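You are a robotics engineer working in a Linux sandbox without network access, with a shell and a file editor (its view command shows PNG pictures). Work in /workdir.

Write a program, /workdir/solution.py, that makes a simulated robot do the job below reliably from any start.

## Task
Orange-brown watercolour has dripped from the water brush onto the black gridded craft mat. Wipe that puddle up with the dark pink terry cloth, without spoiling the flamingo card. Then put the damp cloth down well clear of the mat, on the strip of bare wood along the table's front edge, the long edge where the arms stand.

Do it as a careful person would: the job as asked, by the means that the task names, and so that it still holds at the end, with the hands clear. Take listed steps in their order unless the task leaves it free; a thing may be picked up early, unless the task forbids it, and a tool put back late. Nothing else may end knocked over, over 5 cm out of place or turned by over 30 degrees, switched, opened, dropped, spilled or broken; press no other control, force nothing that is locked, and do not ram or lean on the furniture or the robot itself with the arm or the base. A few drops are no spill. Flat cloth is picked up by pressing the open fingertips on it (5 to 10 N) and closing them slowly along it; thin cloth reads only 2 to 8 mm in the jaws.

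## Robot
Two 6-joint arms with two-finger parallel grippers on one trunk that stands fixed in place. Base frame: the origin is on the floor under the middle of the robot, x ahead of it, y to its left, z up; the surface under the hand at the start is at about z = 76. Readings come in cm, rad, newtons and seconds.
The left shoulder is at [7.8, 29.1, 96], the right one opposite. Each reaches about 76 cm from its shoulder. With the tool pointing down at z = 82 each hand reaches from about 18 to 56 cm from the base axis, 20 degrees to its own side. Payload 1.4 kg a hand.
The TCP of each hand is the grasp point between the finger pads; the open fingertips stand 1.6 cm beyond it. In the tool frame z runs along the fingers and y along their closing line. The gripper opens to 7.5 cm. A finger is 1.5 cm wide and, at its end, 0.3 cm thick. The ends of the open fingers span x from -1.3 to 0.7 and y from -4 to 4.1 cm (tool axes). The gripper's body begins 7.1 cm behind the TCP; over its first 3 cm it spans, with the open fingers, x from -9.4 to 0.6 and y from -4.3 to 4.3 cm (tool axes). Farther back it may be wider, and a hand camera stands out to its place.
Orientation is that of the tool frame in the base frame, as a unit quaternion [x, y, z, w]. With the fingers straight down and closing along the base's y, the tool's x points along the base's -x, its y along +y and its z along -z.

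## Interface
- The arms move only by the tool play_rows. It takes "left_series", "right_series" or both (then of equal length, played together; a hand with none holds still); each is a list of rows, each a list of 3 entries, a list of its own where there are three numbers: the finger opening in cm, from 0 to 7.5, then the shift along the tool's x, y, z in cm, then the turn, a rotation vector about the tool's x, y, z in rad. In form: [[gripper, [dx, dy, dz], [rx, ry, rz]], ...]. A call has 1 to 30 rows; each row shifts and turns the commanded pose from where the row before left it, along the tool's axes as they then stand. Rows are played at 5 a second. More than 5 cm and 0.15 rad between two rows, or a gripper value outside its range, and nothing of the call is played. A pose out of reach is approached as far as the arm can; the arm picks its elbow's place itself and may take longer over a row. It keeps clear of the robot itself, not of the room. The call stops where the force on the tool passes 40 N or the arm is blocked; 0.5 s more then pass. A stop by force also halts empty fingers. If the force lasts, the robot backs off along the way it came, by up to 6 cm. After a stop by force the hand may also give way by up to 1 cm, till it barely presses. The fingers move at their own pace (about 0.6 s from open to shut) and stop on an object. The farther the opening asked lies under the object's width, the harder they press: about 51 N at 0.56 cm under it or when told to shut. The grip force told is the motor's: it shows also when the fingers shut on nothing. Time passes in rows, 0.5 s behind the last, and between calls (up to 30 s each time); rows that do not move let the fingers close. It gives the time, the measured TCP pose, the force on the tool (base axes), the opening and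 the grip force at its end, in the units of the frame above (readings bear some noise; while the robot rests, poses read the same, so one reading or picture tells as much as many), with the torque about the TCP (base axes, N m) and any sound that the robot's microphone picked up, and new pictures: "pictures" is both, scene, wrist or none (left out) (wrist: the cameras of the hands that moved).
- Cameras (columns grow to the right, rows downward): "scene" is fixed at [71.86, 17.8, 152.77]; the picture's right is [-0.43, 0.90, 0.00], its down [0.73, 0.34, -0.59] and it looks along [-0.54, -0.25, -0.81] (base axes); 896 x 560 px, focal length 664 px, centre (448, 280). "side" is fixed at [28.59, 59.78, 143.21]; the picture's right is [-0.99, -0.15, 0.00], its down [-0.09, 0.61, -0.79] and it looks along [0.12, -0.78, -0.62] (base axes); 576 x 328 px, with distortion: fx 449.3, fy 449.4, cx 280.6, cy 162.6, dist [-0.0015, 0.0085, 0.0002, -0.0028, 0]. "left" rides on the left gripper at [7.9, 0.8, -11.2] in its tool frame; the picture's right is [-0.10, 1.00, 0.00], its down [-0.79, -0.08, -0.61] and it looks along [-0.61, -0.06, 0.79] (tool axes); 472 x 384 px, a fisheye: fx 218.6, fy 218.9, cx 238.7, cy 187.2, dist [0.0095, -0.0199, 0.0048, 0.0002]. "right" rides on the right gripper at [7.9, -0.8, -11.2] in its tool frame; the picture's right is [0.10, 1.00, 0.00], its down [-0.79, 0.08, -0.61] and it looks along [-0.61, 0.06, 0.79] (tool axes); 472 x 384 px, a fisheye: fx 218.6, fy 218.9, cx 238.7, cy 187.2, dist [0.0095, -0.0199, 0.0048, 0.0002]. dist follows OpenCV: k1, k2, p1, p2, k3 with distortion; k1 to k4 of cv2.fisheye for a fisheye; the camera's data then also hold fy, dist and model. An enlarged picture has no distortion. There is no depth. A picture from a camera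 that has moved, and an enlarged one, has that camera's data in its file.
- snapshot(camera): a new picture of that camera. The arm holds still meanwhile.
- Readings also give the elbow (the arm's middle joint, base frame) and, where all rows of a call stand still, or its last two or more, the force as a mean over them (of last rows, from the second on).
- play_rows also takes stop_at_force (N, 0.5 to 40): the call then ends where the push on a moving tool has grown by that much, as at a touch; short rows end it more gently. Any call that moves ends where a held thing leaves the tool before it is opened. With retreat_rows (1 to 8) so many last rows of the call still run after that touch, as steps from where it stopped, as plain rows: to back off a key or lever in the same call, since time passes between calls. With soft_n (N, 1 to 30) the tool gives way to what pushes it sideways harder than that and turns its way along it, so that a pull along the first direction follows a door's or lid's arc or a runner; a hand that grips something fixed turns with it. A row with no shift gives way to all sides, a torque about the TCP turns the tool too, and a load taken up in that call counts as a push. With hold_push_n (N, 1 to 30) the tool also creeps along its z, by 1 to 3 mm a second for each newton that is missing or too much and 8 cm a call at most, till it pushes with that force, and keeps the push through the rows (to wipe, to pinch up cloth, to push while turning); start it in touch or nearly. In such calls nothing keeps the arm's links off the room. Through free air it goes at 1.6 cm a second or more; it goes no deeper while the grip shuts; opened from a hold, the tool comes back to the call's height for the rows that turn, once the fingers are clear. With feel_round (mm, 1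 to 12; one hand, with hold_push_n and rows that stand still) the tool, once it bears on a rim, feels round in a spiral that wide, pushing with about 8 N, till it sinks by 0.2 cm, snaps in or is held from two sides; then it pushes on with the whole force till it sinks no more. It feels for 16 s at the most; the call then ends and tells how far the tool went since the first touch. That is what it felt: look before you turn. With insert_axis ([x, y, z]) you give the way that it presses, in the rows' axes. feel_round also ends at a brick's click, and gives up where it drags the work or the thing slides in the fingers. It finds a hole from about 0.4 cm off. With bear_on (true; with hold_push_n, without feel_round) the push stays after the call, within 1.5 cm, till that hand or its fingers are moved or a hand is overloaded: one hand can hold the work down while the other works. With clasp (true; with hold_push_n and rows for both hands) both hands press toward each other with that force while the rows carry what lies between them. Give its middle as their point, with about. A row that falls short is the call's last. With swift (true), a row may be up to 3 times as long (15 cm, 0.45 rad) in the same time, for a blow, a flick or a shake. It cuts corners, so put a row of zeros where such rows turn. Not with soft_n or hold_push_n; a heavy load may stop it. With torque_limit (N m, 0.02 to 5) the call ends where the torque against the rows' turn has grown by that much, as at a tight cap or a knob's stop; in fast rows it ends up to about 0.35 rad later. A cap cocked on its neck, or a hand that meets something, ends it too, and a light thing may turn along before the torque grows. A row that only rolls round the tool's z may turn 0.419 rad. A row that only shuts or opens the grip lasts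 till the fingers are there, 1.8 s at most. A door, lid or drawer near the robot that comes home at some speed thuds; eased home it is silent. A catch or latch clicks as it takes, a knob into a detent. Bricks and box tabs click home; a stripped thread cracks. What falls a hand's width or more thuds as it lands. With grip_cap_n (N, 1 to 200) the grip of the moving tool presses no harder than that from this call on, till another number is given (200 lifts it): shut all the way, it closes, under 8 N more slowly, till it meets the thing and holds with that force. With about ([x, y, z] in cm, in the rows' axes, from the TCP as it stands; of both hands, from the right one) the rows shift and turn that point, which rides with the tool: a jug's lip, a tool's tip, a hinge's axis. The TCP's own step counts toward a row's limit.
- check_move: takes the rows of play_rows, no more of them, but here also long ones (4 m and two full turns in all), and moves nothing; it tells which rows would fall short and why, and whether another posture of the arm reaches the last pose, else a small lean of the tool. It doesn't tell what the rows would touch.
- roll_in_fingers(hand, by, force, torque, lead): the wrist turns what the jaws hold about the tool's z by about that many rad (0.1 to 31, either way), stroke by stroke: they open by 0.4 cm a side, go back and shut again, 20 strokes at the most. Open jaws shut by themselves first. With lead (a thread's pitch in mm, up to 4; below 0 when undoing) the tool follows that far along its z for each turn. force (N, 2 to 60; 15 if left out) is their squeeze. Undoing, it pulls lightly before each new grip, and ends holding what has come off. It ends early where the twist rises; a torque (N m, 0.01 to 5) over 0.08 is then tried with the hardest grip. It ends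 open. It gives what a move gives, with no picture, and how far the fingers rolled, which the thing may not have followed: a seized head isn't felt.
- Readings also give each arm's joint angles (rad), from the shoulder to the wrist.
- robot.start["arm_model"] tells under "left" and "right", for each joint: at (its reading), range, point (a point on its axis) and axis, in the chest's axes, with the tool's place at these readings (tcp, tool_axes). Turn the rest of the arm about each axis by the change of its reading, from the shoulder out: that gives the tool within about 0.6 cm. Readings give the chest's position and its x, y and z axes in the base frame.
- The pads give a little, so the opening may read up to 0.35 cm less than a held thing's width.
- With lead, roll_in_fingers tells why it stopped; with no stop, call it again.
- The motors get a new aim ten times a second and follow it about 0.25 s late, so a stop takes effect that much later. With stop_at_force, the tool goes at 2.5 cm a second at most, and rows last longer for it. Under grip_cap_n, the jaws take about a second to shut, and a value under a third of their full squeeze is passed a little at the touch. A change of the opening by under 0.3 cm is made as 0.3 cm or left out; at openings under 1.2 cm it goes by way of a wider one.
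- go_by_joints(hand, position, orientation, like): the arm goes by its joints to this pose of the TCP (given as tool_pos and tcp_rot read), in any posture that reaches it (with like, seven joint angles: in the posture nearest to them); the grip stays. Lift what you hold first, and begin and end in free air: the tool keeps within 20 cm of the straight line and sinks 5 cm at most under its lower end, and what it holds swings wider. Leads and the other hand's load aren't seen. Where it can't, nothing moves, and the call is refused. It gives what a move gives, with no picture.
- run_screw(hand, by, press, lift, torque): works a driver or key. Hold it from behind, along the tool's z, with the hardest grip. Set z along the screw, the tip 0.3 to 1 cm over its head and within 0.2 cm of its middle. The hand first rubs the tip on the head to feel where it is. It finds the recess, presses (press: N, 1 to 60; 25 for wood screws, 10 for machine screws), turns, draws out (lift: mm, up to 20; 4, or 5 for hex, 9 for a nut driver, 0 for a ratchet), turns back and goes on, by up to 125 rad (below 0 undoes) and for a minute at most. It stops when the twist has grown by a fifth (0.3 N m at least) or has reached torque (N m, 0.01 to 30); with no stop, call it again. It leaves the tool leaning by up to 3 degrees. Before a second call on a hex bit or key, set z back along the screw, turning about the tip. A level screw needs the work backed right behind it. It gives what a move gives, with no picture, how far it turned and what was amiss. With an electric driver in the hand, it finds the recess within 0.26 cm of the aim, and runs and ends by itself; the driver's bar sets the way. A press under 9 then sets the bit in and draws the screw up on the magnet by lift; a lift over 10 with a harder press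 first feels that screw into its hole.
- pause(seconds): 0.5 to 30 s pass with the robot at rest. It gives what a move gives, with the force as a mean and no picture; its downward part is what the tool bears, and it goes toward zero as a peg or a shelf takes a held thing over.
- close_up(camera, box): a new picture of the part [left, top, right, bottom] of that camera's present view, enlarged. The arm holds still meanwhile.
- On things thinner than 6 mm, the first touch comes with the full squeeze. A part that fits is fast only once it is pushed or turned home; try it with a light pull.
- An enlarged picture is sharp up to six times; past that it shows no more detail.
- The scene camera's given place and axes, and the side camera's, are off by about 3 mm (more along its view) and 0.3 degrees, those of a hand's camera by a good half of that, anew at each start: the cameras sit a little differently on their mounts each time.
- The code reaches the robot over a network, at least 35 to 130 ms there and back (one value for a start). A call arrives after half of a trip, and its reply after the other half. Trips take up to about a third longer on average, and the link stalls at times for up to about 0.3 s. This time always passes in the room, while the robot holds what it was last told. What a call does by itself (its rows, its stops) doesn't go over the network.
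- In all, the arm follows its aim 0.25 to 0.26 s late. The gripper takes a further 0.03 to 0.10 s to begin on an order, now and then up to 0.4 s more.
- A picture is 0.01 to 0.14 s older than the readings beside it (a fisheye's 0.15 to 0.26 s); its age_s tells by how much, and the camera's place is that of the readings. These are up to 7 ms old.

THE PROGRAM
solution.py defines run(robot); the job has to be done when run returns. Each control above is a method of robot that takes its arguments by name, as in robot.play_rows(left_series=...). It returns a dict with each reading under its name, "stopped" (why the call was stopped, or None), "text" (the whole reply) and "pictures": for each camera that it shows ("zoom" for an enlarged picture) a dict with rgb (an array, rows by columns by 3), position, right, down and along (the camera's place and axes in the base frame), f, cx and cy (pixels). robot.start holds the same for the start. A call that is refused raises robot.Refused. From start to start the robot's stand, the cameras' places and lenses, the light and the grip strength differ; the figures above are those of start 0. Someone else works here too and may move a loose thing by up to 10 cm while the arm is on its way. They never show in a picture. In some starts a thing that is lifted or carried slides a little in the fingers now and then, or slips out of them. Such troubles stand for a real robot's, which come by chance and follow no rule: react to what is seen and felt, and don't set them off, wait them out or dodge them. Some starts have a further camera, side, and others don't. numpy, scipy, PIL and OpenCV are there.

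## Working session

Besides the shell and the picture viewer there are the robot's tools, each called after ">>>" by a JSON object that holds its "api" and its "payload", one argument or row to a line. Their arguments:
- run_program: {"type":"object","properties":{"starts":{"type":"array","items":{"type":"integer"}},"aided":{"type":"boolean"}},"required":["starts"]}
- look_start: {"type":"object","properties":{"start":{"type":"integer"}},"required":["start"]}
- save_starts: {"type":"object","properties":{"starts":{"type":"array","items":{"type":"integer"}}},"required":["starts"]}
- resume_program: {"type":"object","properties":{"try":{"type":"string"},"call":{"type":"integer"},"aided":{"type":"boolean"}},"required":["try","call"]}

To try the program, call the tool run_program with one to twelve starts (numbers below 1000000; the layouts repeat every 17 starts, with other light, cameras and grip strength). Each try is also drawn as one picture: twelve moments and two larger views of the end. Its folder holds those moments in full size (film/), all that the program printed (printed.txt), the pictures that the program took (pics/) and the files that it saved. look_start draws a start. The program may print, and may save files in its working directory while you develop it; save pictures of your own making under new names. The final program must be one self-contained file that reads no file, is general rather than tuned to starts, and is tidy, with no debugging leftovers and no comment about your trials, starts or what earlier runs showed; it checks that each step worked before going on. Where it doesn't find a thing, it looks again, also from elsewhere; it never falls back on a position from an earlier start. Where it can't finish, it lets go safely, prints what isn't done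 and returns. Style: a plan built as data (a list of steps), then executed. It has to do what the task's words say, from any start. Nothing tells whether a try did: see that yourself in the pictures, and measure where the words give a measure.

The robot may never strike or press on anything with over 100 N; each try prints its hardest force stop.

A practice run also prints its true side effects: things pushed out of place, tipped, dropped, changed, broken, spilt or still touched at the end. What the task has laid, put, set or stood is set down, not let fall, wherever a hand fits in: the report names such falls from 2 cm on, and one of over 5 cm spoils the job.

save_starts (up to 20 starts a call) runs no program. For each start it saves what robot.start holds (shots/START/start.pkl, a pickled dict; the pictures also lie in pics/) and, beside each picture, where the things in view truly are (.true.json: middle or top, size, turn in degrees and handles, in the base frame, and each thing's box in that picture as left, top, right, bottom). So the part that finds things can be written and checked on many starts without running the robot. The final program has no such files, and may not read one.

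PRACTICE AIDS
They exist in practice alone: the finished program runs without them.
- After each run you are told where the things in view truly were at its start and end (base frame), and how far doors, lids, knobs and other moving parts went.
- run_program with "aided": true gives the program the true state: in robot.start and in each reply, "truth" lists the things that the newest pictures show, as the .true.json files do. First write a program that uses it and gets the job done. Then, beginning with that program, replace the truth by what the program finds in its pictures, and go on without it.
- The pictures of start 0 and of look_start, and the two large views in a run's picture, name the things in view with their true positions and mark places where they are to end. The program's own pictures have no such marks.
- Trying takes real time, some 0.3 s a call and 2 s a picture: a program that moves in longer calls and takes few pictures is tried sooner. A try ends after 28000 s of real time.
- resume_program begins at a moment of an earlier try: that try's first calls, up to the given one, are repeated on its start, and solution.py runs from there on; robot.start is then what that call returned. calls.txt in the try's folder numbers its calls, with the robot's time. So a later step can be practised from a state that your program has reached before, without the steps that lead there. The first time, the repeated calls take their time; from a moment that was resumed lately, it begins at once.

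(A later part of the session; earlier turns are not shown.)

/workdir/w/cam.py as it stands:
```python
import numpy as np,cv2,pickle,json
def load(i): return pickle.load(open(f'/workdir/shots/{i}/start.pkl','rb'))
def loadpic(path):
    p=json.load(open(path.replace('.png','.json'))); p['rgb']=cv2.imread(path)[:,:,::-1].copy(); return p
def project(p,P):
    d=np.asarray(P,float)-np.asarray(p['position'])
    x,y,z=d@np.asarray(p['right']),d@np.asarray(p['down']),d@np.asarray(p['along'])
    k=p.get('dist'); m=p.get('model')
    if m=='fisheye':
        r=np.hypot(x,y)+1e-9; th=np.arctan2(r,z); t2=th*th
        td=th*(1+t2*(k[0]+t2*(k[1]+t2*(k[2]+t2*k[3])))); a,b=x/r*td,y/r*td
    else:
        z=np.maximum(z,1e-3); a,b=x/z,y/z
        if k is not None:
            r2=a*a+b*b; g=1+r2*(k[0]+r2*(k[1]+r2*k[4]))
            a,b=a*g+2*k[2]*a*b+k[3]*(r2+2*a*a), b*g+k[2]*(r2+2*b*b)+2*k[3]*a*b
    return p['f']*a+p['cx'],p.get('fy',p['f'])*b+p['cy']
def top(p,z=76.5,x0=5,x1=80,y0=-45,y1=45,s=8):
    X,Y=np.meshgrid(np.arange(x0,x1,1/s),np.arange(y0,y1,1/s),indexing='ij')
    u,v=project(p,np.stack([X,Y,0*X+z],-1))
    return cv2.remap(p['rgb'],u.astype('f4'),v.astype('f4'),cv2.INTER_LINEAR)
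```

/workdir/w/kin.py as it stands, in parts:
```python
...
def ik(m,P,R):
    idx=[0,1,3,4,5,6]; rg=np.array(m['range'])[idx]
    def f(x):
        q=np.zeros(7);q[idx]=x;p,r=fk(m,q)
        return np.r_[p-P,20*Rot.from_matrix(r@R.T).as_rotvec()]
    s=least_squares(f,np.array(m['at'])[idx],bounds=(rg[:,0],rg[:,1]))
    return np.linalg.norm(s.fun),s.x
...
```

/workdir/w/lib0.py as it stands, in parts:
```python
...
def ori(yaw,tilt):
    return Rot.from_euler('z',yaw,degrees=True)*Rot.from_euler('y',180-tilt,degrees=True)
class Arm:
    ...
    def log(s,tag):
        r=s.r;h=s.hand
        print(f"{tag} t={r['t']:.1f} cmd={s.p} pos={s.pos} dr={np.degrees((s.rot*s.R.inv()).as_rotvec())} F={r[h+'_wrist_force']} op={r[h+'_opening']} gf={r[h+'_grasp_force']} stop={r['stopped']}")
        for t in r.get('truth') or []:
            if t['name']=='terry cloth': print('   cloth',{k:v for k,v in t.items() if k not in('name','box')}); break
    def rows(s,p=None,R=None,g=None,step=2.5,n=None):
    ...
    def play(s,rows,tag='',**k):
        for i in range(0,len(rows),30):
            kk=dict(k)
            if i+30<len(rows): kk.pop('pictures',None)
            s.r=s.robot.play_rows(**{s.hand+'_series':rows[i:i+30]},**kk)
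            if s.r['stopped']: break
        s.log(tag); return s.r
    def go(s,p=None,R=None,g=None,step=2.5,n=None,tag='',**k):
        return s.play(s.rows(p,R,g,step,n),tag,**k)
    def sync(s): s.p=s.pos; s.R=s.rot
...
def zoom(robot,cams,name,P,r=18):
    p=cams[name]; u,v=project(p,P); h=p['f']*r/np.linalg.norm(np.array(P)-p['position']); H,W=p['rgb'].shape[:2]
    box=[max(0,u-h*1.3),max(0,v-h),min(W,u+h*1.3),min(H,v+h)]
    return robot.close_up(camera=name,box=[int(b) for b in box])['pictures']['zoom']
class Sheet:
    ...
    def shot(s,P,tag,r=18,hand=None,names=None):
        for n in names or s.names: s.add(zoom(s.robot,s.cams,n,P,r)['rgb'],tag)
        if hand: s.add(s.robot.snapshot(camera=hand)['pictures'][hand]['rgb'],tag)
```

View /workdir/runs/003_start3/sheet.jpg

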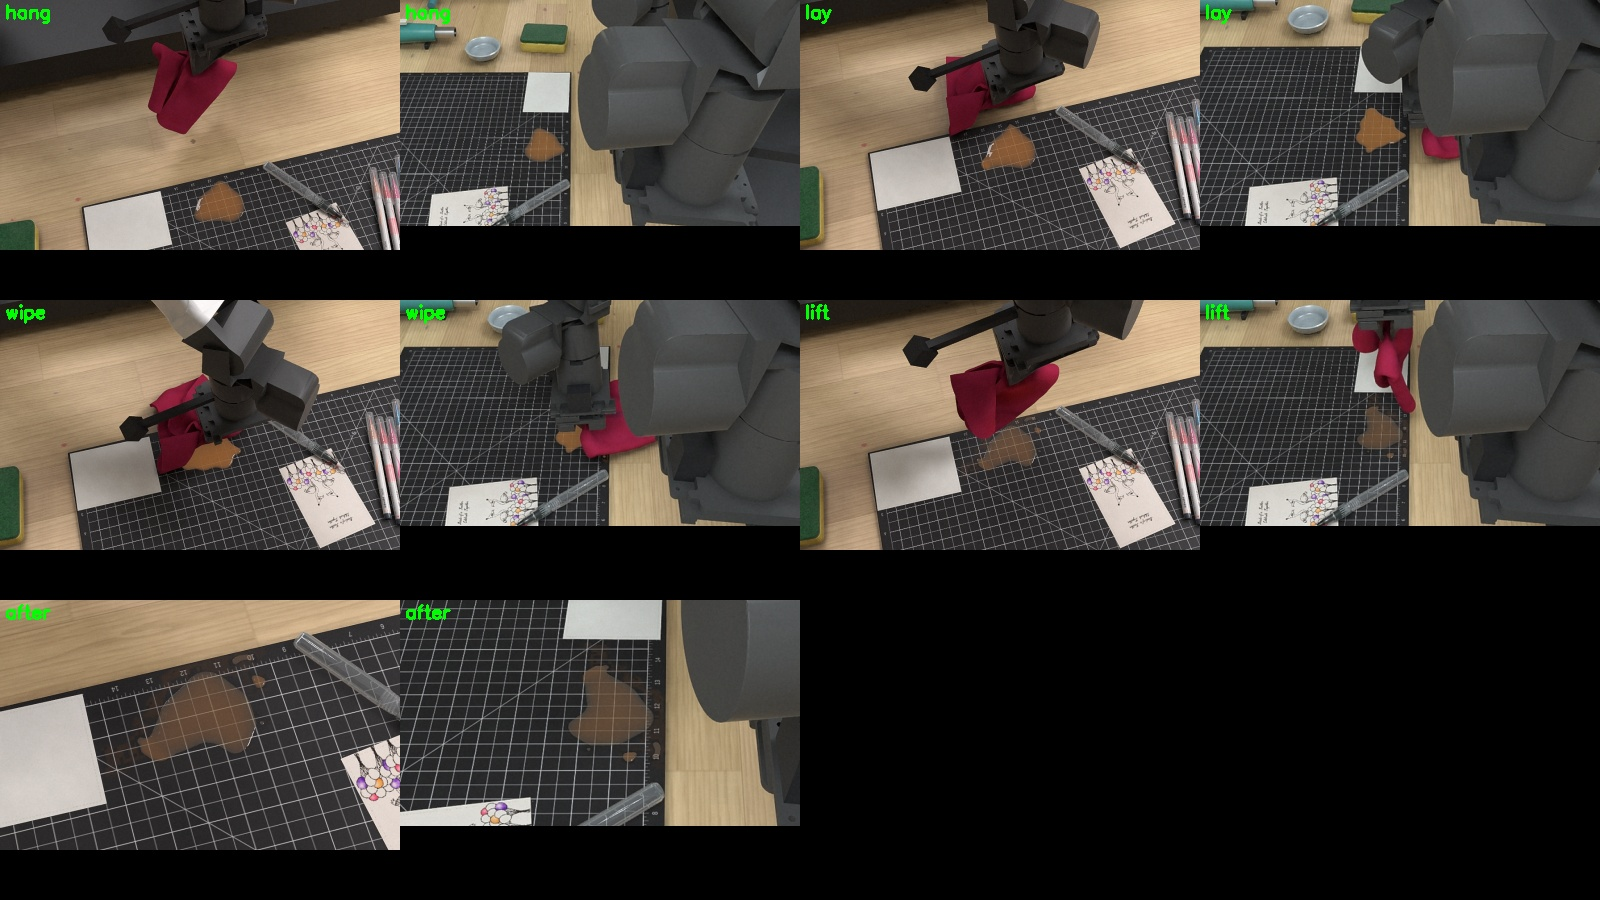

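```bash
cd /workdir/w; tail -3 ../runs/003_start3/calls.txt; cat > e3.py <<'E'
def run(robot):
    L=Arm(robot,'left'); A=Arm(robot,'right'); S=Sheet(robot)
    P=[41.6,2.2,76.5]
    A.R=A.rot
    A.go([40,3,91],ori(90,8),tag='over')
    A.go([45,3,79.5],step=1,tag='lay')
    ax=A.R.inv().apply([0,0,-1]).tolist()
    A.go(n=5,hold_push_n=4,insert_axis=ax,tag='push')
    S.shot(P,'push')
    A.play(A.rows([50,3,79.5],step=0.8)+A.rows([44,3,79.5],step=0.8),hold_push_n=4,insert_axis=ax,tag='wipe')
    A.go(A.p+[-2,0,16],step=2,tag='lift'); A.sync()
    A.go([30,-8,94],tag='away'); S.shot(P,'after1',r=9)
    A.go([40,3,91],ori(90,8),tag='over')
    A.go([44,3,79.5],step=1,tag='lay')
    A.play(A.rows([50,3,79.5],step=1)+A.rows([39,3,79.5],step=1)+A.rows([50,3,79.5],step=1),hold_push_n=4,insert_axis=ax,tag='wipe')
    S.shot(P,'wipe2')
    A.go(A.p+[-4,0,16],step=2,tag='lift'); A.sync()
    A.go([30,-8,94],tag='away'); S.shot(P,'after2',r=9)
E
cat lib0.py e3.py > ../solution.py
```

```text
38 57.0 s play_rows
39 57.0 s close_up
40 57.1 s close_up
```

>>> {"api": "resume_program", "payload": {
  "try": "003_start3",
  "call": 38,
  "aided": true
}}

```text
start 3: the program ran to its end; ended at 80 s after 21 calls; force stops 0; side effects: terry cloth is still touched; picture: runs/004_start3/film.png
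truly, at the start (base frame, cm): terry cloth middle [54.4, -1.8, 77.2], its own corners [[55.6, 7.7, 76.8], [52.9, -6.9, 76.8], [53.1, -15.2, 77.2], [50.5, 5.9, 78.1]], 52% lying open; table front strip top [22.5, 8.0, 76.0], turned -90.0 degrees; blank white card middle [41.7, -11.6, 76.5], its own corners [[37.5, -17.2, 76.5], [45.7, -17.3, 76.5], [45.9, -6.0, 76.5], [37.7, -5.9, 76.5]], 100% lying open; sponge middle [43.0, -27.5, 77.6]; water brush middle [41.4, 13.1, 77.2], turned 147.0 degrees; brush head middle [47.0, 17.2, 77.2], turned 151.0 degrees; pen cap middle [44.6, 25.0, 77.1], turned -103.0 degrees; ink mixing dish middle [55.5, -23.5, 77.3], turned -90.0 degrees; pen cap middle [45.6, 26.1, 77.1], turned 74.0 degrees; pen cap middle [46.0, 27.5, 77.1], turned -95.0 degrees; pen cap middle [43.6, 29.6, 77.1], turned -105.0 degrees; flamingo card middle [51.9, 15.2, 76.5], its own corners [[45.7, 18.5, 76.5], [46.8, 10.4, 76.5], [58.0, 11.9, 76.5], [56.9, 20.0, 76.5]], 100% lying open; melon brush pen middle [49.9, 23.6, 77.0], turned -103.0 degrees; pen cap middle [45.3, 30.4, 77.1], turned 72.0 degrees; rosehip brush pen middle [51.0, 24.7, 77.0], turned 74.0 degrees; harbour brush pen middle [48.9, 28.0, 77.0], turned -105.0 degrees
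truly, at the end (base frame, cm): terry cloth middle [30.0, -8.6, 89.8], its own corners [[29.9, -13.1, 82.7], [34.5, -10.4, 88.6], [31.3, -13.2, 85.1], [27.0, -12.7, 90.6]], 13% lying open; table front strip top [22.5, 8.0, 76.0], turned -90.0 degrees; blank white card middle [41.7, -11.7, 76.5], its own corners [[37.6, -17.3, 76.5], [45.8, -17.3, 76.5], [45.8, -6.0, 76.5], [37.6, -6.0, 76.5]], 100% lying open; sponge middle [43.0, -27.5, 77.6]; water brush middle [41.4, 13.1, 77.2], turned 147.0 degrees; pen cap middle [43.6, 29.6, 77.1], turned -105.0 degrees; pen cap middle [45.3, 30.4, 77.1], turned 72.0 degrees; blue card middle [43.5, 43.5, 76.0], its own corners [[37.6, 47.2, 76.0], [38.1, 39.0, 76.0], [49.4, 39.8, 76.0], [48.9, 48.0, 76.0]], 100% lying open; pen cap middle [44.6, 25.0, 77.1], turned -103.0 degrees; pen cap middle [46.0, 27.5, 77.1], turned -95.0 degrees; pen cap middle [45.6, 26.1, 77.1], turned 74.0 degrees; brush head middle [47.0, 17.2, 77.2], turned 151.0 degrees; harbour brush pen middle [48.9, 28.0, 77.0], turned -105.0 degrees; glass craft mat middle [55.0, 7.9, 76.2], turned -90.0 degrees; ink mixing dish middle [55.5, -23.5, 77.3], turned -90.0 degrees; lagoon brush pen middle [50.6, 28.8, 77.0], turned 72.0 degrees
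.8], [37.6, 5.6, 77.9], [38.9, -2.9, 78.0]], 'top_z': 83.3, 'own_corners': [[40.3, -2.3, 76.8], [47.4, -2.4, 76.8], [43.9, -1.9, 76.7], [43.5, -2.2, 80.1]], 'lies_open': 0.23}
away t=69.1 cmd=[30. -8. 94.] pos=[30.46 -7.79 94.31] dr=[ 1.14 -0.67  0.2 ] F=[4.5, 2.9, 1.2] op=0.83 gf=33.4 stop=None
   cloth {'centre': [30.6, -8.6, 89.6], 'corners': [[35.5, -13.0, 89.9], [31.3, -1.9, 92.2], [27.7, -5.0, 83.0], [28.5, -14.2, 92.0]], 'top_z': 96.7, 'own_corners': [[29.0, -12.9, 82.3], [35.4, -12.1, 88.8], [31.7, -13.1, 84.9], [27.4, -12.5, 90.4]], 'lies_open': 0.13}
over t=71.2 cmd=[40.  3. 91.] pos=[40.24  2.91 92.4 ] dr=[ 1.16 -0.89 -0.06] F=[4.8, 4.8, 1.7] op=0.83 gf=33.3 stop=None
   cloth {'centre': [40.5, 2.1, 87.6], 'corners': [[45.6, -1.7, 87.8], [41.0, 8.8, 90.2], [37.0, 5.5, 81.2], [38.6, -3.6, 90.0]], 'top_z': 94.7, 'own_corners': [[40.1, -2.3, 80.5], [45.4, -0.8, 86.7], [41.7, -2.5, 82.9], [37.4, -1.9, 88.3]], 'lies_open': 0.13}
lay t=74.3 cmd=[44.   3.  79.5] pos=[44.28  3.29 81.05] dr=[ 0.92 -1.12 -0.24] F=[-9.8, -7.5, 0.6] op=0.83 gf=33.5 stop=None
   cloth {'centre': [42.8, 2.8, 78.7], 'corners': [[47.9, -3.0, 78.5], [45.6, 9.2, 79.2], [36.5, 6.5, 77.9], [36.8, -1.7, 78.0]], 'top_z': 83.4, 'own_corners': [[38.9, -1.5, 76.8], [45.6, -2.0, 76.8], [42.6, -0.9, 76.8], [41.1, -1.6, 79.8]], 'lies_open': 0.21}
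wipe t=75.5 cmd=[50.   3.  79.5] pos=[47.16  3.3  80.43] dr=[ 1.   -1.54 -0.11] F=[-3.6, -2.9, 2.5] op=0.83 gf=33.4 stop=None
   cloth {'centre': [45.5, 2.8, 78.5], 'corners': [[50.8, -2.8, 78.6], [48.4, 9.3, 78.7], [38.9, 6.1, 78.4], [39.7, -2.0, 77.9]], 'top_z': 82.8, 'own_corners': [[41.2, -1.6, 76.8], [48.0, -1.8, 76.8], [45.3, -0.8, 76.7], [44.3, -1.4, 80.1]], 'lies_open': 0.22}
lift t=77.2 cmd=[46.   3.  95.5] pos=[45.45  2.71 85.76] dr=[ 0.36 -0.58  0.12] F=[0.2, -0.1, -1.4] op=0.83 gf=33.6 stop=None
   cloth {'centre': [44.7, 2.0, 81.5], 'corners': [[49.4, -1.9, 81.4], [46.8, 8.5, 83.7], [39.6, 6.2, 77.2], [39.1, -2.5, 77.9]], 'top_z': 88.1, 'own_corners': [[40.5, -2.2, 76.7], [49.0, -0.3, 79.4], [44.7, -2.3, 77.2], [42.9, -2.4, 82.0]], 'lies_open': 0.19}
away t=79.5 cmd=[30. -8. 94.] pos=[29.84 -7.92 94.5 ] dr=[ 0.49 -0.01  0.08] F=[4.4, 3.7, 1.1] op=0.83 gf=33.6 stop=None
   cloth {'centre': [29.9, -8.6, 89.8], 'corners': [[34.3, -12.5, 89.5], [30.6, -2.0, 92.4], [27.2, -5.2, 83.2], [27.6, -14.2, 92.2]], 'top_z': 96.9, 'own_corners': [[28.1, -12.9, 82.5], [34.1, -11.4, 88.5], [31.0, -13.2, 85.1], [26.7, -12.5, 90.5]], 'lies_open': 0.13}
```

```bash
cd /workdir; grep -v cloth runs/004_start3/printed.txt | cut -c1-200
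```

```text
over t=59.1 cmd=[40.  3. 91.] pos=[39.81  3.17 91.8 ] dr=[ 0.52 -0.54 -0.36] F=[-0.4, 1.7, 0.3] op=0.83 gf=34.0 stop=None
lay t=62.3 cmd=[45.   3.  79.5] pos=[44.98  2.95 80.62] dr=[-0.13 -0.54 -0.44] F=[-2.9, -1.4, 1.3] op=0.83 gf=34.0 stop=None
push t=63.9 cmd=[45.   3.  79.5] pos=[45.21  3.18 79.71] dr=[ 0.28 -0.94 -0.55] F=[2.4, 2.9, 4.0] op=0.83 gf=33.6 stop=None
wipe t=65.4 cmd=[44.   3.  79.5] pos=[47.15  3.44 79.45] dr=[ 0.76 -1.27 -0.41] F=[-2.3, -0.8, 5.1] op=0.83 gf=33.7 stop=None
lift t=66.5 cmd=[42.   3.  95.5] pos=[46.32  2.75 80.99] dr=[-0.38  0.18 -0.23] F=[0.9, 1.2, -2.3] op=0.83 gf=33.5 stop=None
away t=69.1 cmd=[30. -8. 94.] pos=[30.46 -7.79 94.31] dr=[ 1.14 -0.67  0.2 ] F=[4.5, 2.9, 1.2] op=0.83 gf=33.4 stop=None
over t=71.2 cmd=[40.  3. 91.] pos=[40.24  2.91 92.4 ] dr=[ 1.16 -0.89 -0.06] F=[4.8, 4.8, 1.7] op=0.83 gf=33.3 stop=None
lay t=74.3 cmd=[44.   3.  79.5] pos=[44.28  3.29 81.05] dr=[ 0.92 -1.12 -0.24] F=[-9.8, -7.5, 0.6] op=0.83 gf=33.5 stop=None
wipe t=75.5 cmd=[50.   3.  79.5] pos=[47.16  3.3  80.43] dr=[ 1.   -1.54 -0.11] F=[-3.6, -2.9, 2.5] op=0.83 gf=33.4 stop=None
lift t=77.2 cmd=[46.   3.  95.5] pos=[45.45  2.71 85.76] dr=[ 0.36 -0.58  0.12] F=[0.2, -0.1, -1.4] op=0.83 gf=33.6 stop=None
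away t=79.5 cmd=[30. -8. 94.] pos=[29.84 -7.92 94.5 ] dr=[ 0.49 -0.01  0.08] F=[4.4, 3.7, 1.1] op=0.83 gf=33.6 stop=None
```

View /workdir/runs/004_start3/sheet.jpg

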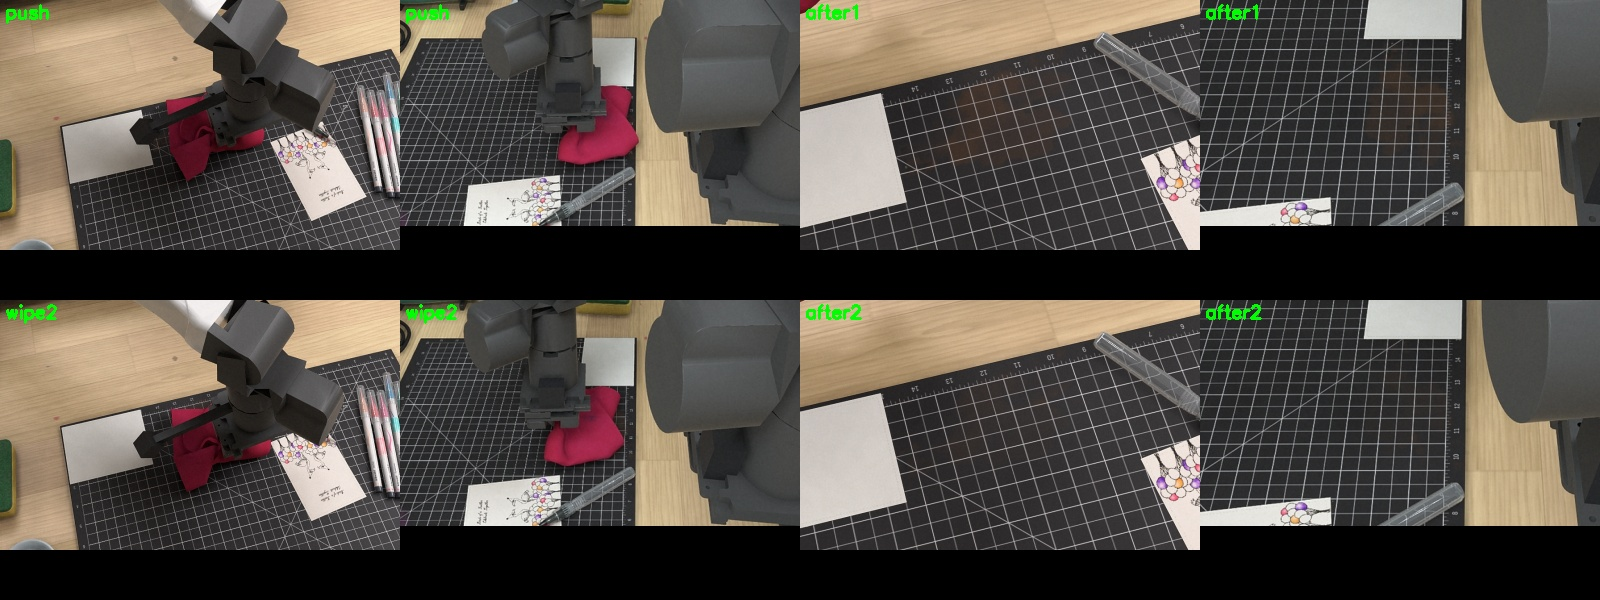

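```bash
cd /workdir/w; python3 -c "
from kin import *
M=load(0)['arm_model']
for P,y,t in [((58.5,-2,79),65,35),((58.5,-2,86),65,35),((58.5,-2,79),70,38),((58.5,-2,86),70,38),((54,-3,90),65,35),((47,2,88),0,30),((53,2,79),0,30),((30,2,88),80,25)]:
    e,q=ik(M['right'],np.array(P),ori(y,t)); print(P,y,t,round(e,2),q.round(2))
# base plate corners by triangulation
def ray(p,u,v): 
    d=p['along']+p['right']*(u-p['cx'])/p['f']+p['down']*(v-p['cy'])/p['f']; return p['position'],d/np.linalg.norm(d)
def tri(obs):
    A=0;b=0
    for i,u,v in obs:
        o,d=ray(load(i)['pictures']['scene'],u,v); m=np.eye(3)-np.outer(d,d); A=A+m;b=b+m@o
    return np.linalg.solve(A,b).round(1)
print('top front left',tri([(0,852,349),(8,717,1046-560),(1,1612-896,172)]))
print('bottom front left',tri([(0,828,375),(8,712,1086-560),(1,1597-896,200)]))
"
cat > e4.py <<'E'
def run(robot):
    L=Arm(robot,'left'); A=Arm(robot,'right'); S=Sheet(robot)
    P=[46.6,2.2,76.5]; C=[58,-2,78]
    l=L.rows([27,30,100],ori(-35,10),n=16); a=A.rows([57.5,-2.5,84],ori(65,35),n=16)
    A.r=robot.play_rows(left_series=l,right_series=a,pictures='both'); A.log('above')
    A.go([57.5,-2.5,78.5],step=1,tag='down')
    ax=A.R.inv().apply([0,0,-1]).tolist()
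    A.go(n=6,hold_push_n=6,insert_axis=ax,tag='push')
    A.go(g=0,n=10,hold_push_n=6,insert_axis=ax,tag='close'); S.shot(C,'close')
    A.go(A.p+[0,0,8],step=2,tag='lift'); A.p=A.pos
    A.go([54,-3,89],step=1.5,tag='lift'); S.shot([54,-3,84],'lift')
    A.go([46,2.2,89],ori(0,30),tag='turn'); S.shot([46,2,82],'turn')
    A.go([46,2.2,79],step=1.5,tag='lay'); S.shot(P,'lay')
    ax=A.R.inv().apply([0,0,-1]).tolist()
    A.play(A.rows(n=4)+A.rows([52,2.2,79],step=1)+A.rows([43,2.2,79],step=1)+A.rows([50,2.2,79],step=1),hold_push_n=3,insert_axis=ax,tag='wipe')
    print([l for l in A.r['text'].split('\n') if not l.startswith(('left_','right_','chest'))])
    S.shot(P,'wipe')
    A.go(A.p+[-2,0,12],step=2,tag='lift'); A.p=A.pos
    A.go([34,-8,90],tag='away'); S.shot(P,'after',r=9)
E
cat lib0.py e4.py > ../solution.py
```

```text
(58.5, -2, 79) 65 35 0.0 [ 0.42  1.19  0.78  0.68  1.19 -0.61]
(58.5, -2, 86) 65 35 0.0 [ 0.42  1.17  0.55  0.94  1.19 -0.61]
(58.5, -2, 79) 70 38 0.0 [ 0.41  1.18  0.82  0.65  1.11 -0.7 ]
(58.5, -2, 86) 70 38 0.0 [ 0.41  1.14  0.62  0.89  1.11 -0.7 ]
(54, -3, 90) 65 35 0.0 [ 0.44  0.84  1.01  0.8   1.2  -0.6 ]
(47, 2, 88) 0 30 0.0 [0.72 0.78 1.16 0.79 1.91 0.65]
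(53, 2, 79) 0 30 0.0 [0.65 1.1  0.94 0.67 1.88 0.58]
(30, 2, 88) 80 25 0.0 [ 0.89  0.35  1.83  0.58  1.36 -0.47]
top front left [15.7 43.4 85.6]
bottom front left [15.4 43.5 79.1]
```

>>> {"api": "run_program", "payload": {
  "starts": [8],
  "aided": true
}}

```text
start 8: the program ran to its end; ended at 35 s after 25 calls; force stops 0; side effects: terry cloth is still touched; picture: runs/005_start8/film.png
truly, at the start (base frame, cm): terry cloth middle [59.4, -1.8, 77.2], its own corners [[60.6, 7.7, 76.8], [57.9, -6.9, 76.8], [58.1, -15.2, 77.2], [55.5, 5.9, 78.1]], 52% lying open; table front strip top [27.5, 8.0, 76.0], turned -90.0 degrees; blank white card middle [46.7, -11.6, 76.5], its own corners [[42.5, -17.2, 76.5], [50.7, -17.3, 76.5], [50.9, -6.0, 76.5], [42.7, -5.9, 76.5]], 100% lying open; sponge middle [48.0, -27.5, 77.6]; water brush middle [46.4, 13.1, 77.2], turned 147.0 degrees; brush head middle [52.0, 17.2, 77.2], turned 151.0 degrees; pen cap middle [49.6, 25.0, 77.1], turned -103.0 degrees; ink mixing dish middle [60.5, -23.5, 77.3], turned -90.0 degrees; pen cap middle [48.6, 29.6, 77.1], turned -105.0 degrees; pen cap middle [50.6, 26.1, 77.1], turned 74.0 degrees; pen cap middle [51.0, 27.5, 77.1], turned -95.0 degrees; pen cap middle [50.3, 30.4, 77.1], turned 72.0 degrees; melon brush pen middle [54.9, 23.6, 77.0], turned -103.0 degrees; harbour brush pen middle [53.9, 28.0, 77.0], turned -105.0 degrees; flamingo card middle [56.9, 15.2, 76.5], its own corners [[50.7, 18.5, 76.5], [51.8, 10.3, 76.5], [63.0, 11.9, 76.5], [61.9, 20.0, 76.5]], 100% lying open; rosehip brush pen middle [56.0, 24.7, 77.0], turned 74.0 degrees
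truly, at the end (base frame, cm): terry cloth middle [35.4, -7.4, 86.9], its own corners [[41.0, -7.2, 81.4], [32.0, -5.0, 85.5], [28.9, -3.1, 82.9], [39.7, -4.1, 87.9]], 22% lying open; table front strip top [27.5, 8.0, 76.0], turned -90.0 degrees; blank white card middle [46.7, -11.6, 76.5], its own corners [[42.5, -17.2, 76.5], [50.7, -17.3, 76.5], [50.9, -6.0, 76.5], [42.7, -5.9, 76.5]], 100% lying open; water brush middle [46.4, 13.1, 77.2], turned 147.0 degrees; sponge middle [48.0, -27.5, 77.6]; pen cap middle [48.6, 29.6, 77.1], turned -105.0 degrees; pen cap middle [49.6, 25.0, 77.1], turned -103.0 degrees; brush head middle [52.0, 17.2, 77.2], turned 151.0 degrees; pen cap middle [50.3, 30.4, 77.1], turned 72.0 degrees; pen cap middle [50.6, 26.1, 77.1], turned 74.0 degrees; pen cap middle [51.0, 27.5, 77.1], turned -95.0 degrees; glass craft mat middle [60.0, 7.9, 76.2], turned -90.0 degrees; ink mixing dish middle [60.5, -23.5, 77.3], turned -90.0 degrees; blue card middle [48.5, 43.5, 76.0], its own corners [[42.6, 47.2, 76.0], [43.1, 39.0, 76.0], [54.4, 39.8, 76.0], [53.9, 48.0, 76.0]], 100% lying open; flamingo card middle [56.9, 15.2, 76.5], its own corners [[50.7, 18.5, 76.5], [51.8, 10.3, 76.5], [63.0, 11.9, 76.5], [61.9, 20.0, 76.5]], 100% lying open; harbour brush pen middle [53.9, 28.0, 77.0], turned -105.0 degrees
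_z': 81.5, 'own_corners': [[60.0, 7.2, 76.8], [55.8, -7.8, 76.8], [55.0, -14.8, 77.7], [55.6, 4.1, 78.0]], 'lies_open': 0.4}
lift t=20.0 cmd=[54. -3. 89.] pos=[54.5  -3.19 89.53] dr=[-0.22  0.74  0.3 ] F=[4.7, 2.0, -2.0] op=0.87 gf=15.3 stop=None
   cloth {'centre': [55.2, -2.7, 85.4], 'corners': [[63.0, 3.6, 81.7], [55.1, 3.5, 85.7], [47.6, -7.6, 87.0], [51.8, -11.1, 79.7]], 'top_z': 90.9, 'own_corners': [[57.5, 1.7, 79.9], [52.3, -6.5, 84.4], [48.8, -9.5, 81.8], [54.0, 2.8, 86.2]], 'lies_open': 0.23}
turn t=23.1 cmd=[46.   2.2 89. ] pos=[46.34  2.21 90.65] dr=[ 0.35 -0.13  0.45] F=[-5.8, -6.0, -2.2] op=0.85 gf=13.4 stop=None
   cloth {'centre': [47.0, 2.4, 86.4], 'corners': [[52.8, 4.4, 86.6], [41.0, 8.1, 87.6], [38.9, 2.8, 80.1], [55.5, -2.2, 82.3]], 'top_z': 92.2, 'own_corners': [[51.6, 2.2, 80.8], [43.3, 4.3, 85.2], [39.8, 6.4, 82.6], [51.3, 5.6, 87.3]], 'lies_open': 0.21}
lay t=25.1 cmd=[46.   2.2 79. ] pos=[46.63  2.51 81.32] dr=[ 0.83 -0.38  0.46] F=[-3.7, -2.2, 2.1] op=0.85 gf=13.5 stop=None
   cloth {'centre': [47.4, 2.4, 78.6], 'corners': [[58.6, 0.6, 77.2], [40.5, 8.0, 78.9], [36.1, 1.4, 76.5], [56.6, -3.0, 76.8]], 'top_z': 83.0, 'own_corners': [[54.2, 0.3, 76.7], [42.9, 4.4, 76.7], [37.4, 5.3, 76.6], [52.3, 5.8, 78.8]], 'lies_open': 0.3}
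wipe t=31.0 cmd=[50.   2.2 79. ] pos=[52.14  3.95 78.5 ] dr=[ 3.39 -5.16  0.2 ] F=[-5.6, -3.6, 5.7] op=0.85 gf=13.4 stop=None
   cloth {'centre': [52.4, 3.0, 77.7], 'corners': [[62.9, -1.9, 76.9], [59.5, 6.8, 78.4], [44.2, 8.2, 78.3], [40.9, -2.2, 77.2]], 'top_z': 80.4, 'own_corners': [[59.8, 0.8, 76.7], [45.9, 4.1, 76.8], [39.9, 2.0, 77.5], [58.2, 7.4, 78.1]], 'lies_open': 0.37}
['t: 31.0', "right joints allow a turn about the tool's z of: [1.396, -2.793]"]
lift t=33.1 cmd=[48.   2.2 91. ] pos=[48.31  2.   85.77] dr=[-0.86  0.82  0.12] F=[0.4, 1.1, -2.7] op=0.85 gf=13.7 stop=None
   cloth {'centre': [49.0, 1.9, 81.7], 'corners': [[59.2, 0.1, 78.5], [42.6, 7.7, 82.9], [39.2, 2.1, 76.5], [57.4, -3.4, 78.1]], 'top_z': 87.3, 'own_corners': [[55.1, 1.0, 76.8], [45.0, 4.0, 80.2], [40.7, 5.9, 78.4], [53.7, 5.2, 82.4]], 'lies_open': 0.24}
away t=35.2 cmd=[34. -8. 90.] pos=[34.51 -7.5  90.97] dr=[0.35 0.45 0.45] F=[2.8, 1.9, -1.0] op=0.85 gf=13.2 stop=None
   cloth {'centre': [35.2, -7.5, 86.9], 'corners': [[44.7, -10.0, 83.4], [28.9, -1.9, 88.0], [27.0, -7.5, 81.4], [43.0, -13.2, 83.4]], 'top_z': 92.6, 'own_corners': [[40.6, -7.6, 81.2], [31.2, -5.4, 85.6], [27.9, -3.5, 83.2], [39.8, -4.3, 87.9]], 'lies_open': 0.23}
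```

```bash
cd /workdir; head -16 runs/005_start8/printed.txt | cut -c1-300
```

```text
above t=4.0 cmd=[57.5 -2.5 84. ] pos=[57.33 -2.57 84.33] dr=[ 0.12 -0.21 -0.23] F=[-9.2, -4.0, -0.5] op=7.5 gf=0.1 stop=None
   cloth {'centre': [59.4, -1.8, 77.2], 'corners': [[66.6, 8.4, 77.0], [54.8, 7.1, 77.2], [53.2, -10.3, 77.2], [62.4, -15.4, 77.1]], 'top_z': 78.2, 'own_corners': [[60.6, 7.7, 76.8], [57.9, -6.9, 76.8], [58.1, -15.2, 77.2], [55.5, 5.9, 78.1]], 'lies_open': 0.52}
down t=5.7 cmd=[57.5 -2.5 78.5] pos=[57.57 -2.45 79.46] dr=[ 0.18 -0.77 -0.15] F=[-6.7, -3.0, 3.3] op=7.5 gf=0.0 stop=None
   cloth {'centre': [59.4, -1.8, 77.2], 'corners': [[66.6, 8.4, 77.0], [54.8, 7.1, 77.3], [53.2, -10.3, 77.2], [62.4, -15.4, 77.1]], 'top_z': 78.2, 'own_corners': [[60.6, 7.7, 76.8], [57.9, -6.9, 76.8], [58.1, -15.2, 77.2], [55.5, 5.9, 78.1]], 'lies_open': 0.52}
push t=7.5 cmd=[57.5 -2.5 78.5] pos=[58.07 -2.17 78.82] dr=[ 1.08 -1.78 -0.06] F=[-2.6, -0.5, 4.9] op=7.5 gf=0.2 stop=None
   cloth {'centre': [59.7, -1.6, 77.2], 'corners': [[67.0, 8.6, 77.0], [55.2, 7.3, 77.3], [53.3, -10.0, 77.2], [62.5, -15.2, 77.1]], 'top_z': 78.2, 'own_corners': [[60.9, 7.9, 76.8], [58.2, -6.7, 76.8], [58.2, -14.9, 77.2], [55.8, 6.1, 78.1]], 'lies_open': 0.52}
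close t=16.6 cmd=[57.5 -2.5 78.5] pos=[59.86 -1.06 78.38] dr=[ 4.12 -5.86  0.48] F=[-6.0, -3.4, 8.9] op=0.9 gf=16.0 stop=None
   cloth {'centre': [60.9, -0.4, 77.5], 'corners': [[67.2, 10.2, 77.0], [62.2, 12.1, 77.3], [54.1, -7.7, 77.7], [63.0, -13.3, 77.2]], 'top_z': 80.2, 'own_corners': [[61.7, 8.6, 76.8], [59.2, -6.3, 76.8], [58.7, -13.2, 77.4], [57.9, 5.5, 77.8]], 'lies_open': 0.41}
lift t=18.1 cmd=[57.5 -2.5 86.5] pos=[57.05 -2.62 79.91] dr=[0.12 1.82 0.22] F=[-1.7, 0.4, -2.8] op=0.87 gf=15.1 stop=None
   cloth {'centre': [58.0, -2.1, 77.9], 'corners': [[65.3, 7.7, 76.9], [60.2, 10.4, 77.2], [51.1, -9.1, 78.9], [59.2, -15.1, 77.1]], 'top_z': 81.5, 'own_corners': [[60.0, 7.2, 76.8], [55.8, -7.8, 76.8], [55.0, -14.8, 77.7], [55.6, 4.1, 78.0]], 'lies_open': 0.4}
lift t=20.0 cmd=[54. -3. 89.] pos=[54.5  -3.19 89.53] dr=[-0.22  0.74  0.3 ] F=[4.7, 2.0, -2.0] op=0.87 gf=15.3 stop=None
   cloth {'centre': [55.2, -2.7, 85.4], 'corners': [[63.0, 3.6, 81.7], [55.1, 3.5, 85.7], [47.6, -7.6, 87.0], [51.8, -11.1, 79.7]], 'top_z': 90.9, 'own_corners': [[57.5, 1.7, 79.9], [52.3, -6.5, 84.4], [48.8, -9.5, 81.8], [54.0, 2.8, 86.2]], 'lies_open': 0.23}
turn t=23.1 cmd=[46.   2.2 89. ] pos=[46.34  2.21 90.65] dr=[ 0.35 -0.13  0.45] F=[-5.8, -6.0, -2.2] op=0.85 gf=13.4 stop=None
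   cloth {'centre': [47.0, 2.4, 86.4], 'corners': [[52.8, 4.4, 86.6], [41.0, 8.1, 87.6], [38.9, 2.8, 80.1], [55.5, -2.2, 82.3]], 'top_z': 92.2, 'own_corners': [[51.6, 2.2, 80.8], [43.3, 4.3, 85.2], [39.8, 6.4, 82.6], [51.3, 5.6, 87.3]], 'lies_open': 0.21}
lay t=25.1 cmd=[46.   2.2 79. ] pos=[46.63  2.51 81.32] dr=[ 0.83 -0.38  0.46] F=[-3.7, -2.2, 2.1] op=0.85 gf=13.5 stop=None
   cloth {'centre': [47.4, 2.4, 78.6], 'corners': [[58.6, 0.6, 77.2], [40.5, 8.0, 78.9], [36.1, 1.4, 76.5], [56.6, -3.0, 76.8]], 'top_z': 83.0, 'own_corners': [[54.2, 0.3, 76.7], [42.9, 4.4, 76.7], [37.4, 5.3, 76.6], [52.3, 5.8, 78.8]], 'lies_open': 0.3}
```

View /workdir/runs/005_start8/sheet.jpg

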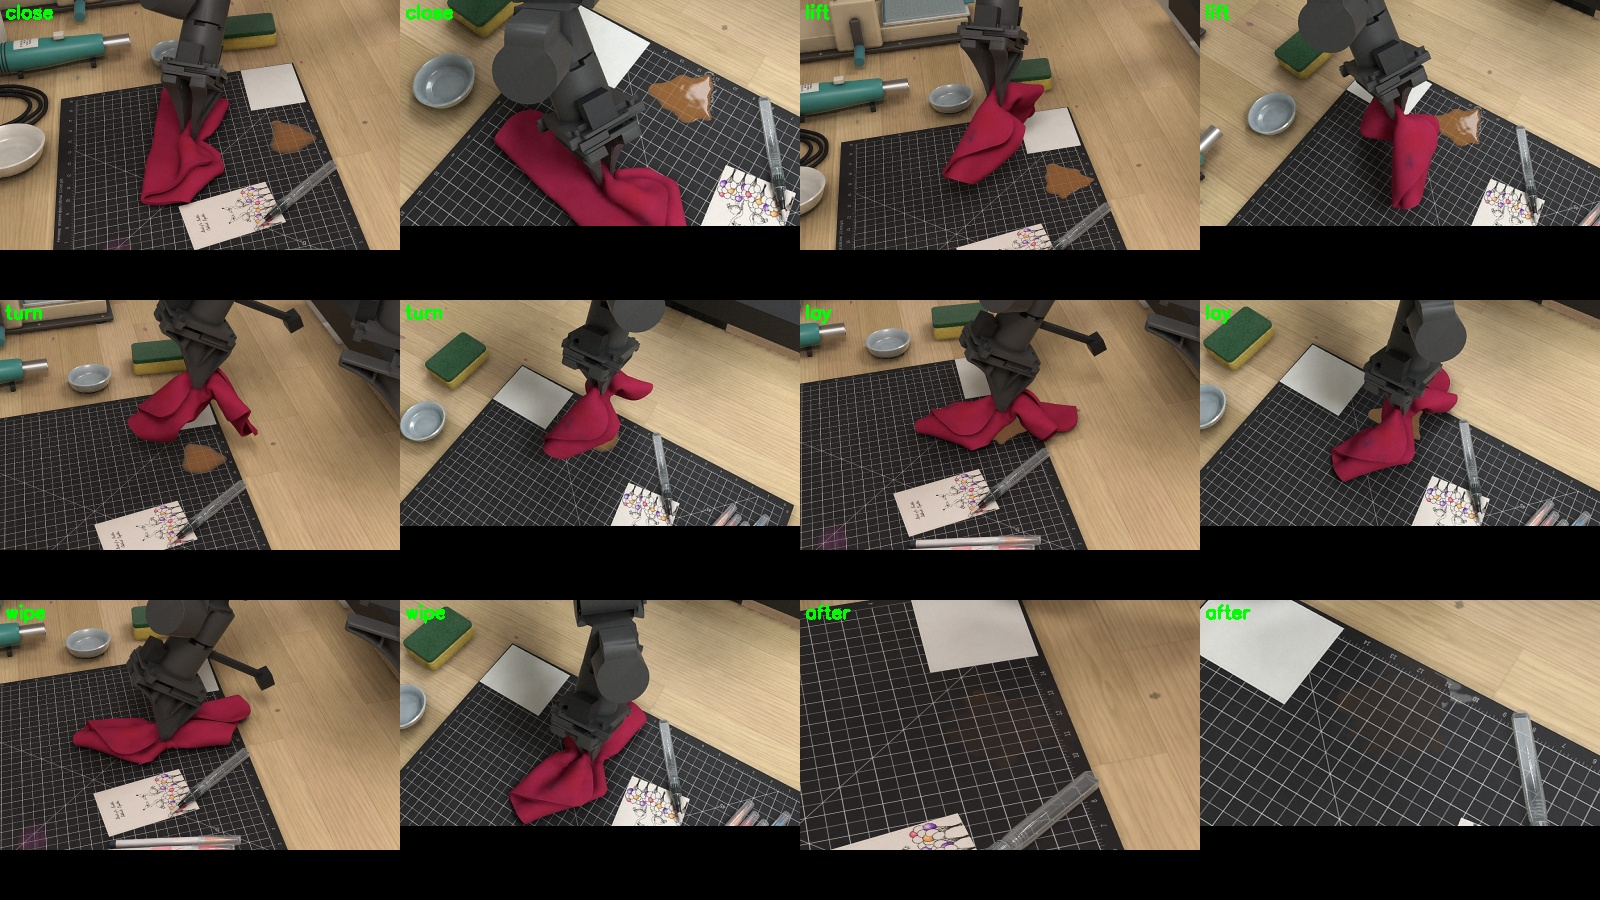

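```bash
cd /workdir/w; cat > pud.py <<'E'
from cam import *
import glob
ims=[]
def add(f,x,tag):
    p=loadpic(f); im=top(p,z=76.5,x0=x-7,x1=x+7,y0=-6,y1=10,s=16); cv2.putText(im,tag,(3,14),0,0.45,(0,255,0),1); ims.append(im)
def times(r): return {int(l.split()[0]):l.split()[1] for l in open(f'../runs/{r}/calls.txt')}
for f in ['000_scene','002_scene','006_right','015_right','018_right']: add(f'../runs/002_start3/pics/{f}.png',41.6,f)
z=sorted(glob.glob('../runs/003_start3/pics/*zoom.png')); 
for f in (z[0],z[2]): add(f,41.6,f[-12:])
z=sorted(glob.glob('../runs/005_start8/pics/*.png')); print([f.split('/')[-1] for f in z])
for f in [f for f in z if 'scene' in f]+[f for f in z if 'zoom' in f][0:6:2]+[[f for f in z if 'zoom' in f][-2]]: add(f,46.6,f[-13:])
ims+=[ims[0]*0]*(-len(ims)%7)
cv2.imwrite('t.png',np.vstack([np.hstack(ims[i:i+7]) for i in range(0,len(ims),7)])[:,:,::-1])
print(open(z[-1].replace('png','json')).read(), cv2.imread(z[-1]).shape)
E
python3 pud.py
```

```text
['000_left.png', '000_right.png', '000_scene.png', '000_side.png', '001_scene.png', '002_side.png', '003_left.png', '003_right.png', '003_scene.png', '008_zoom.png', '009_zoom.png', '012_zoom.png', '013_zoom.png', '016_zoom.png', '017_zoom.png', '019_zoom.png', '020_zoom.png', '023_zoom.png', '024_zoom.png', '027_zoom.png', '028_zoom.png']
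{"position": [78.78, 23.25, 148.48], "right": [-0.5073, 0.8617, 0.0], "down": [0.6573, 0.387, -0.6467], "along": [-0.5573, -0.3281, -0.7627], "f": 1483.5, "cx": 322.5, "cy": -155.2, "age_s": 0.096} (326, 576, 3)
```

View /workdir/w/t.png

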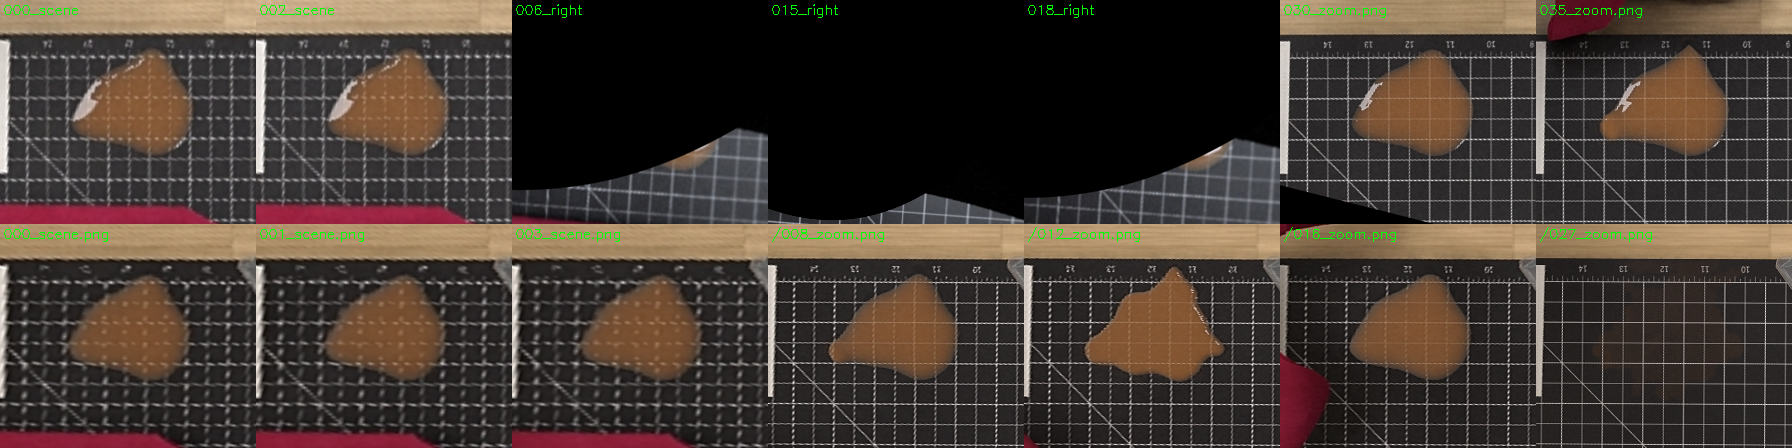

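```bash
cd /workdir/w; cat > e5.py <<'E'
import pickle
def run(robot):
    L=Arm(robot,'left'); A=Arm(robot,'right'); out=[robot.start]
    def keep(r):
        if 'side' in robot.start['pictures']: r['pictures']['side']=robot.snapshot(camera='side')['pictures']['side']
        out.append(r); pickle.dump(out,open('looks.pkl','wb'))
        c=[t for t in r['truth'] if t['name']=='terry cloth'][0]['centre']; print(r['t'],c,r['stopped'],r['left_tool_pos'],r['right_tool_pos']); return np.array(c)
    c=keep(robot.play_rows(left_series=L.rows([26,26,110],ori(-30,32),n=9),right_series=A.rows([26,-26,110],ori(30,32),n=9),pictures='both'))
    yaw,tilt=(65,36) if c[0]>57 else (78,30)
    keep(robot.play_rows(right_series=A.rows([c[0]-1,c[1],83],ori(yaw,tilt),n=14),pictures='both'))
E
cat lib0.py e5.py > ../solution.py
```

```text
(no output)
```

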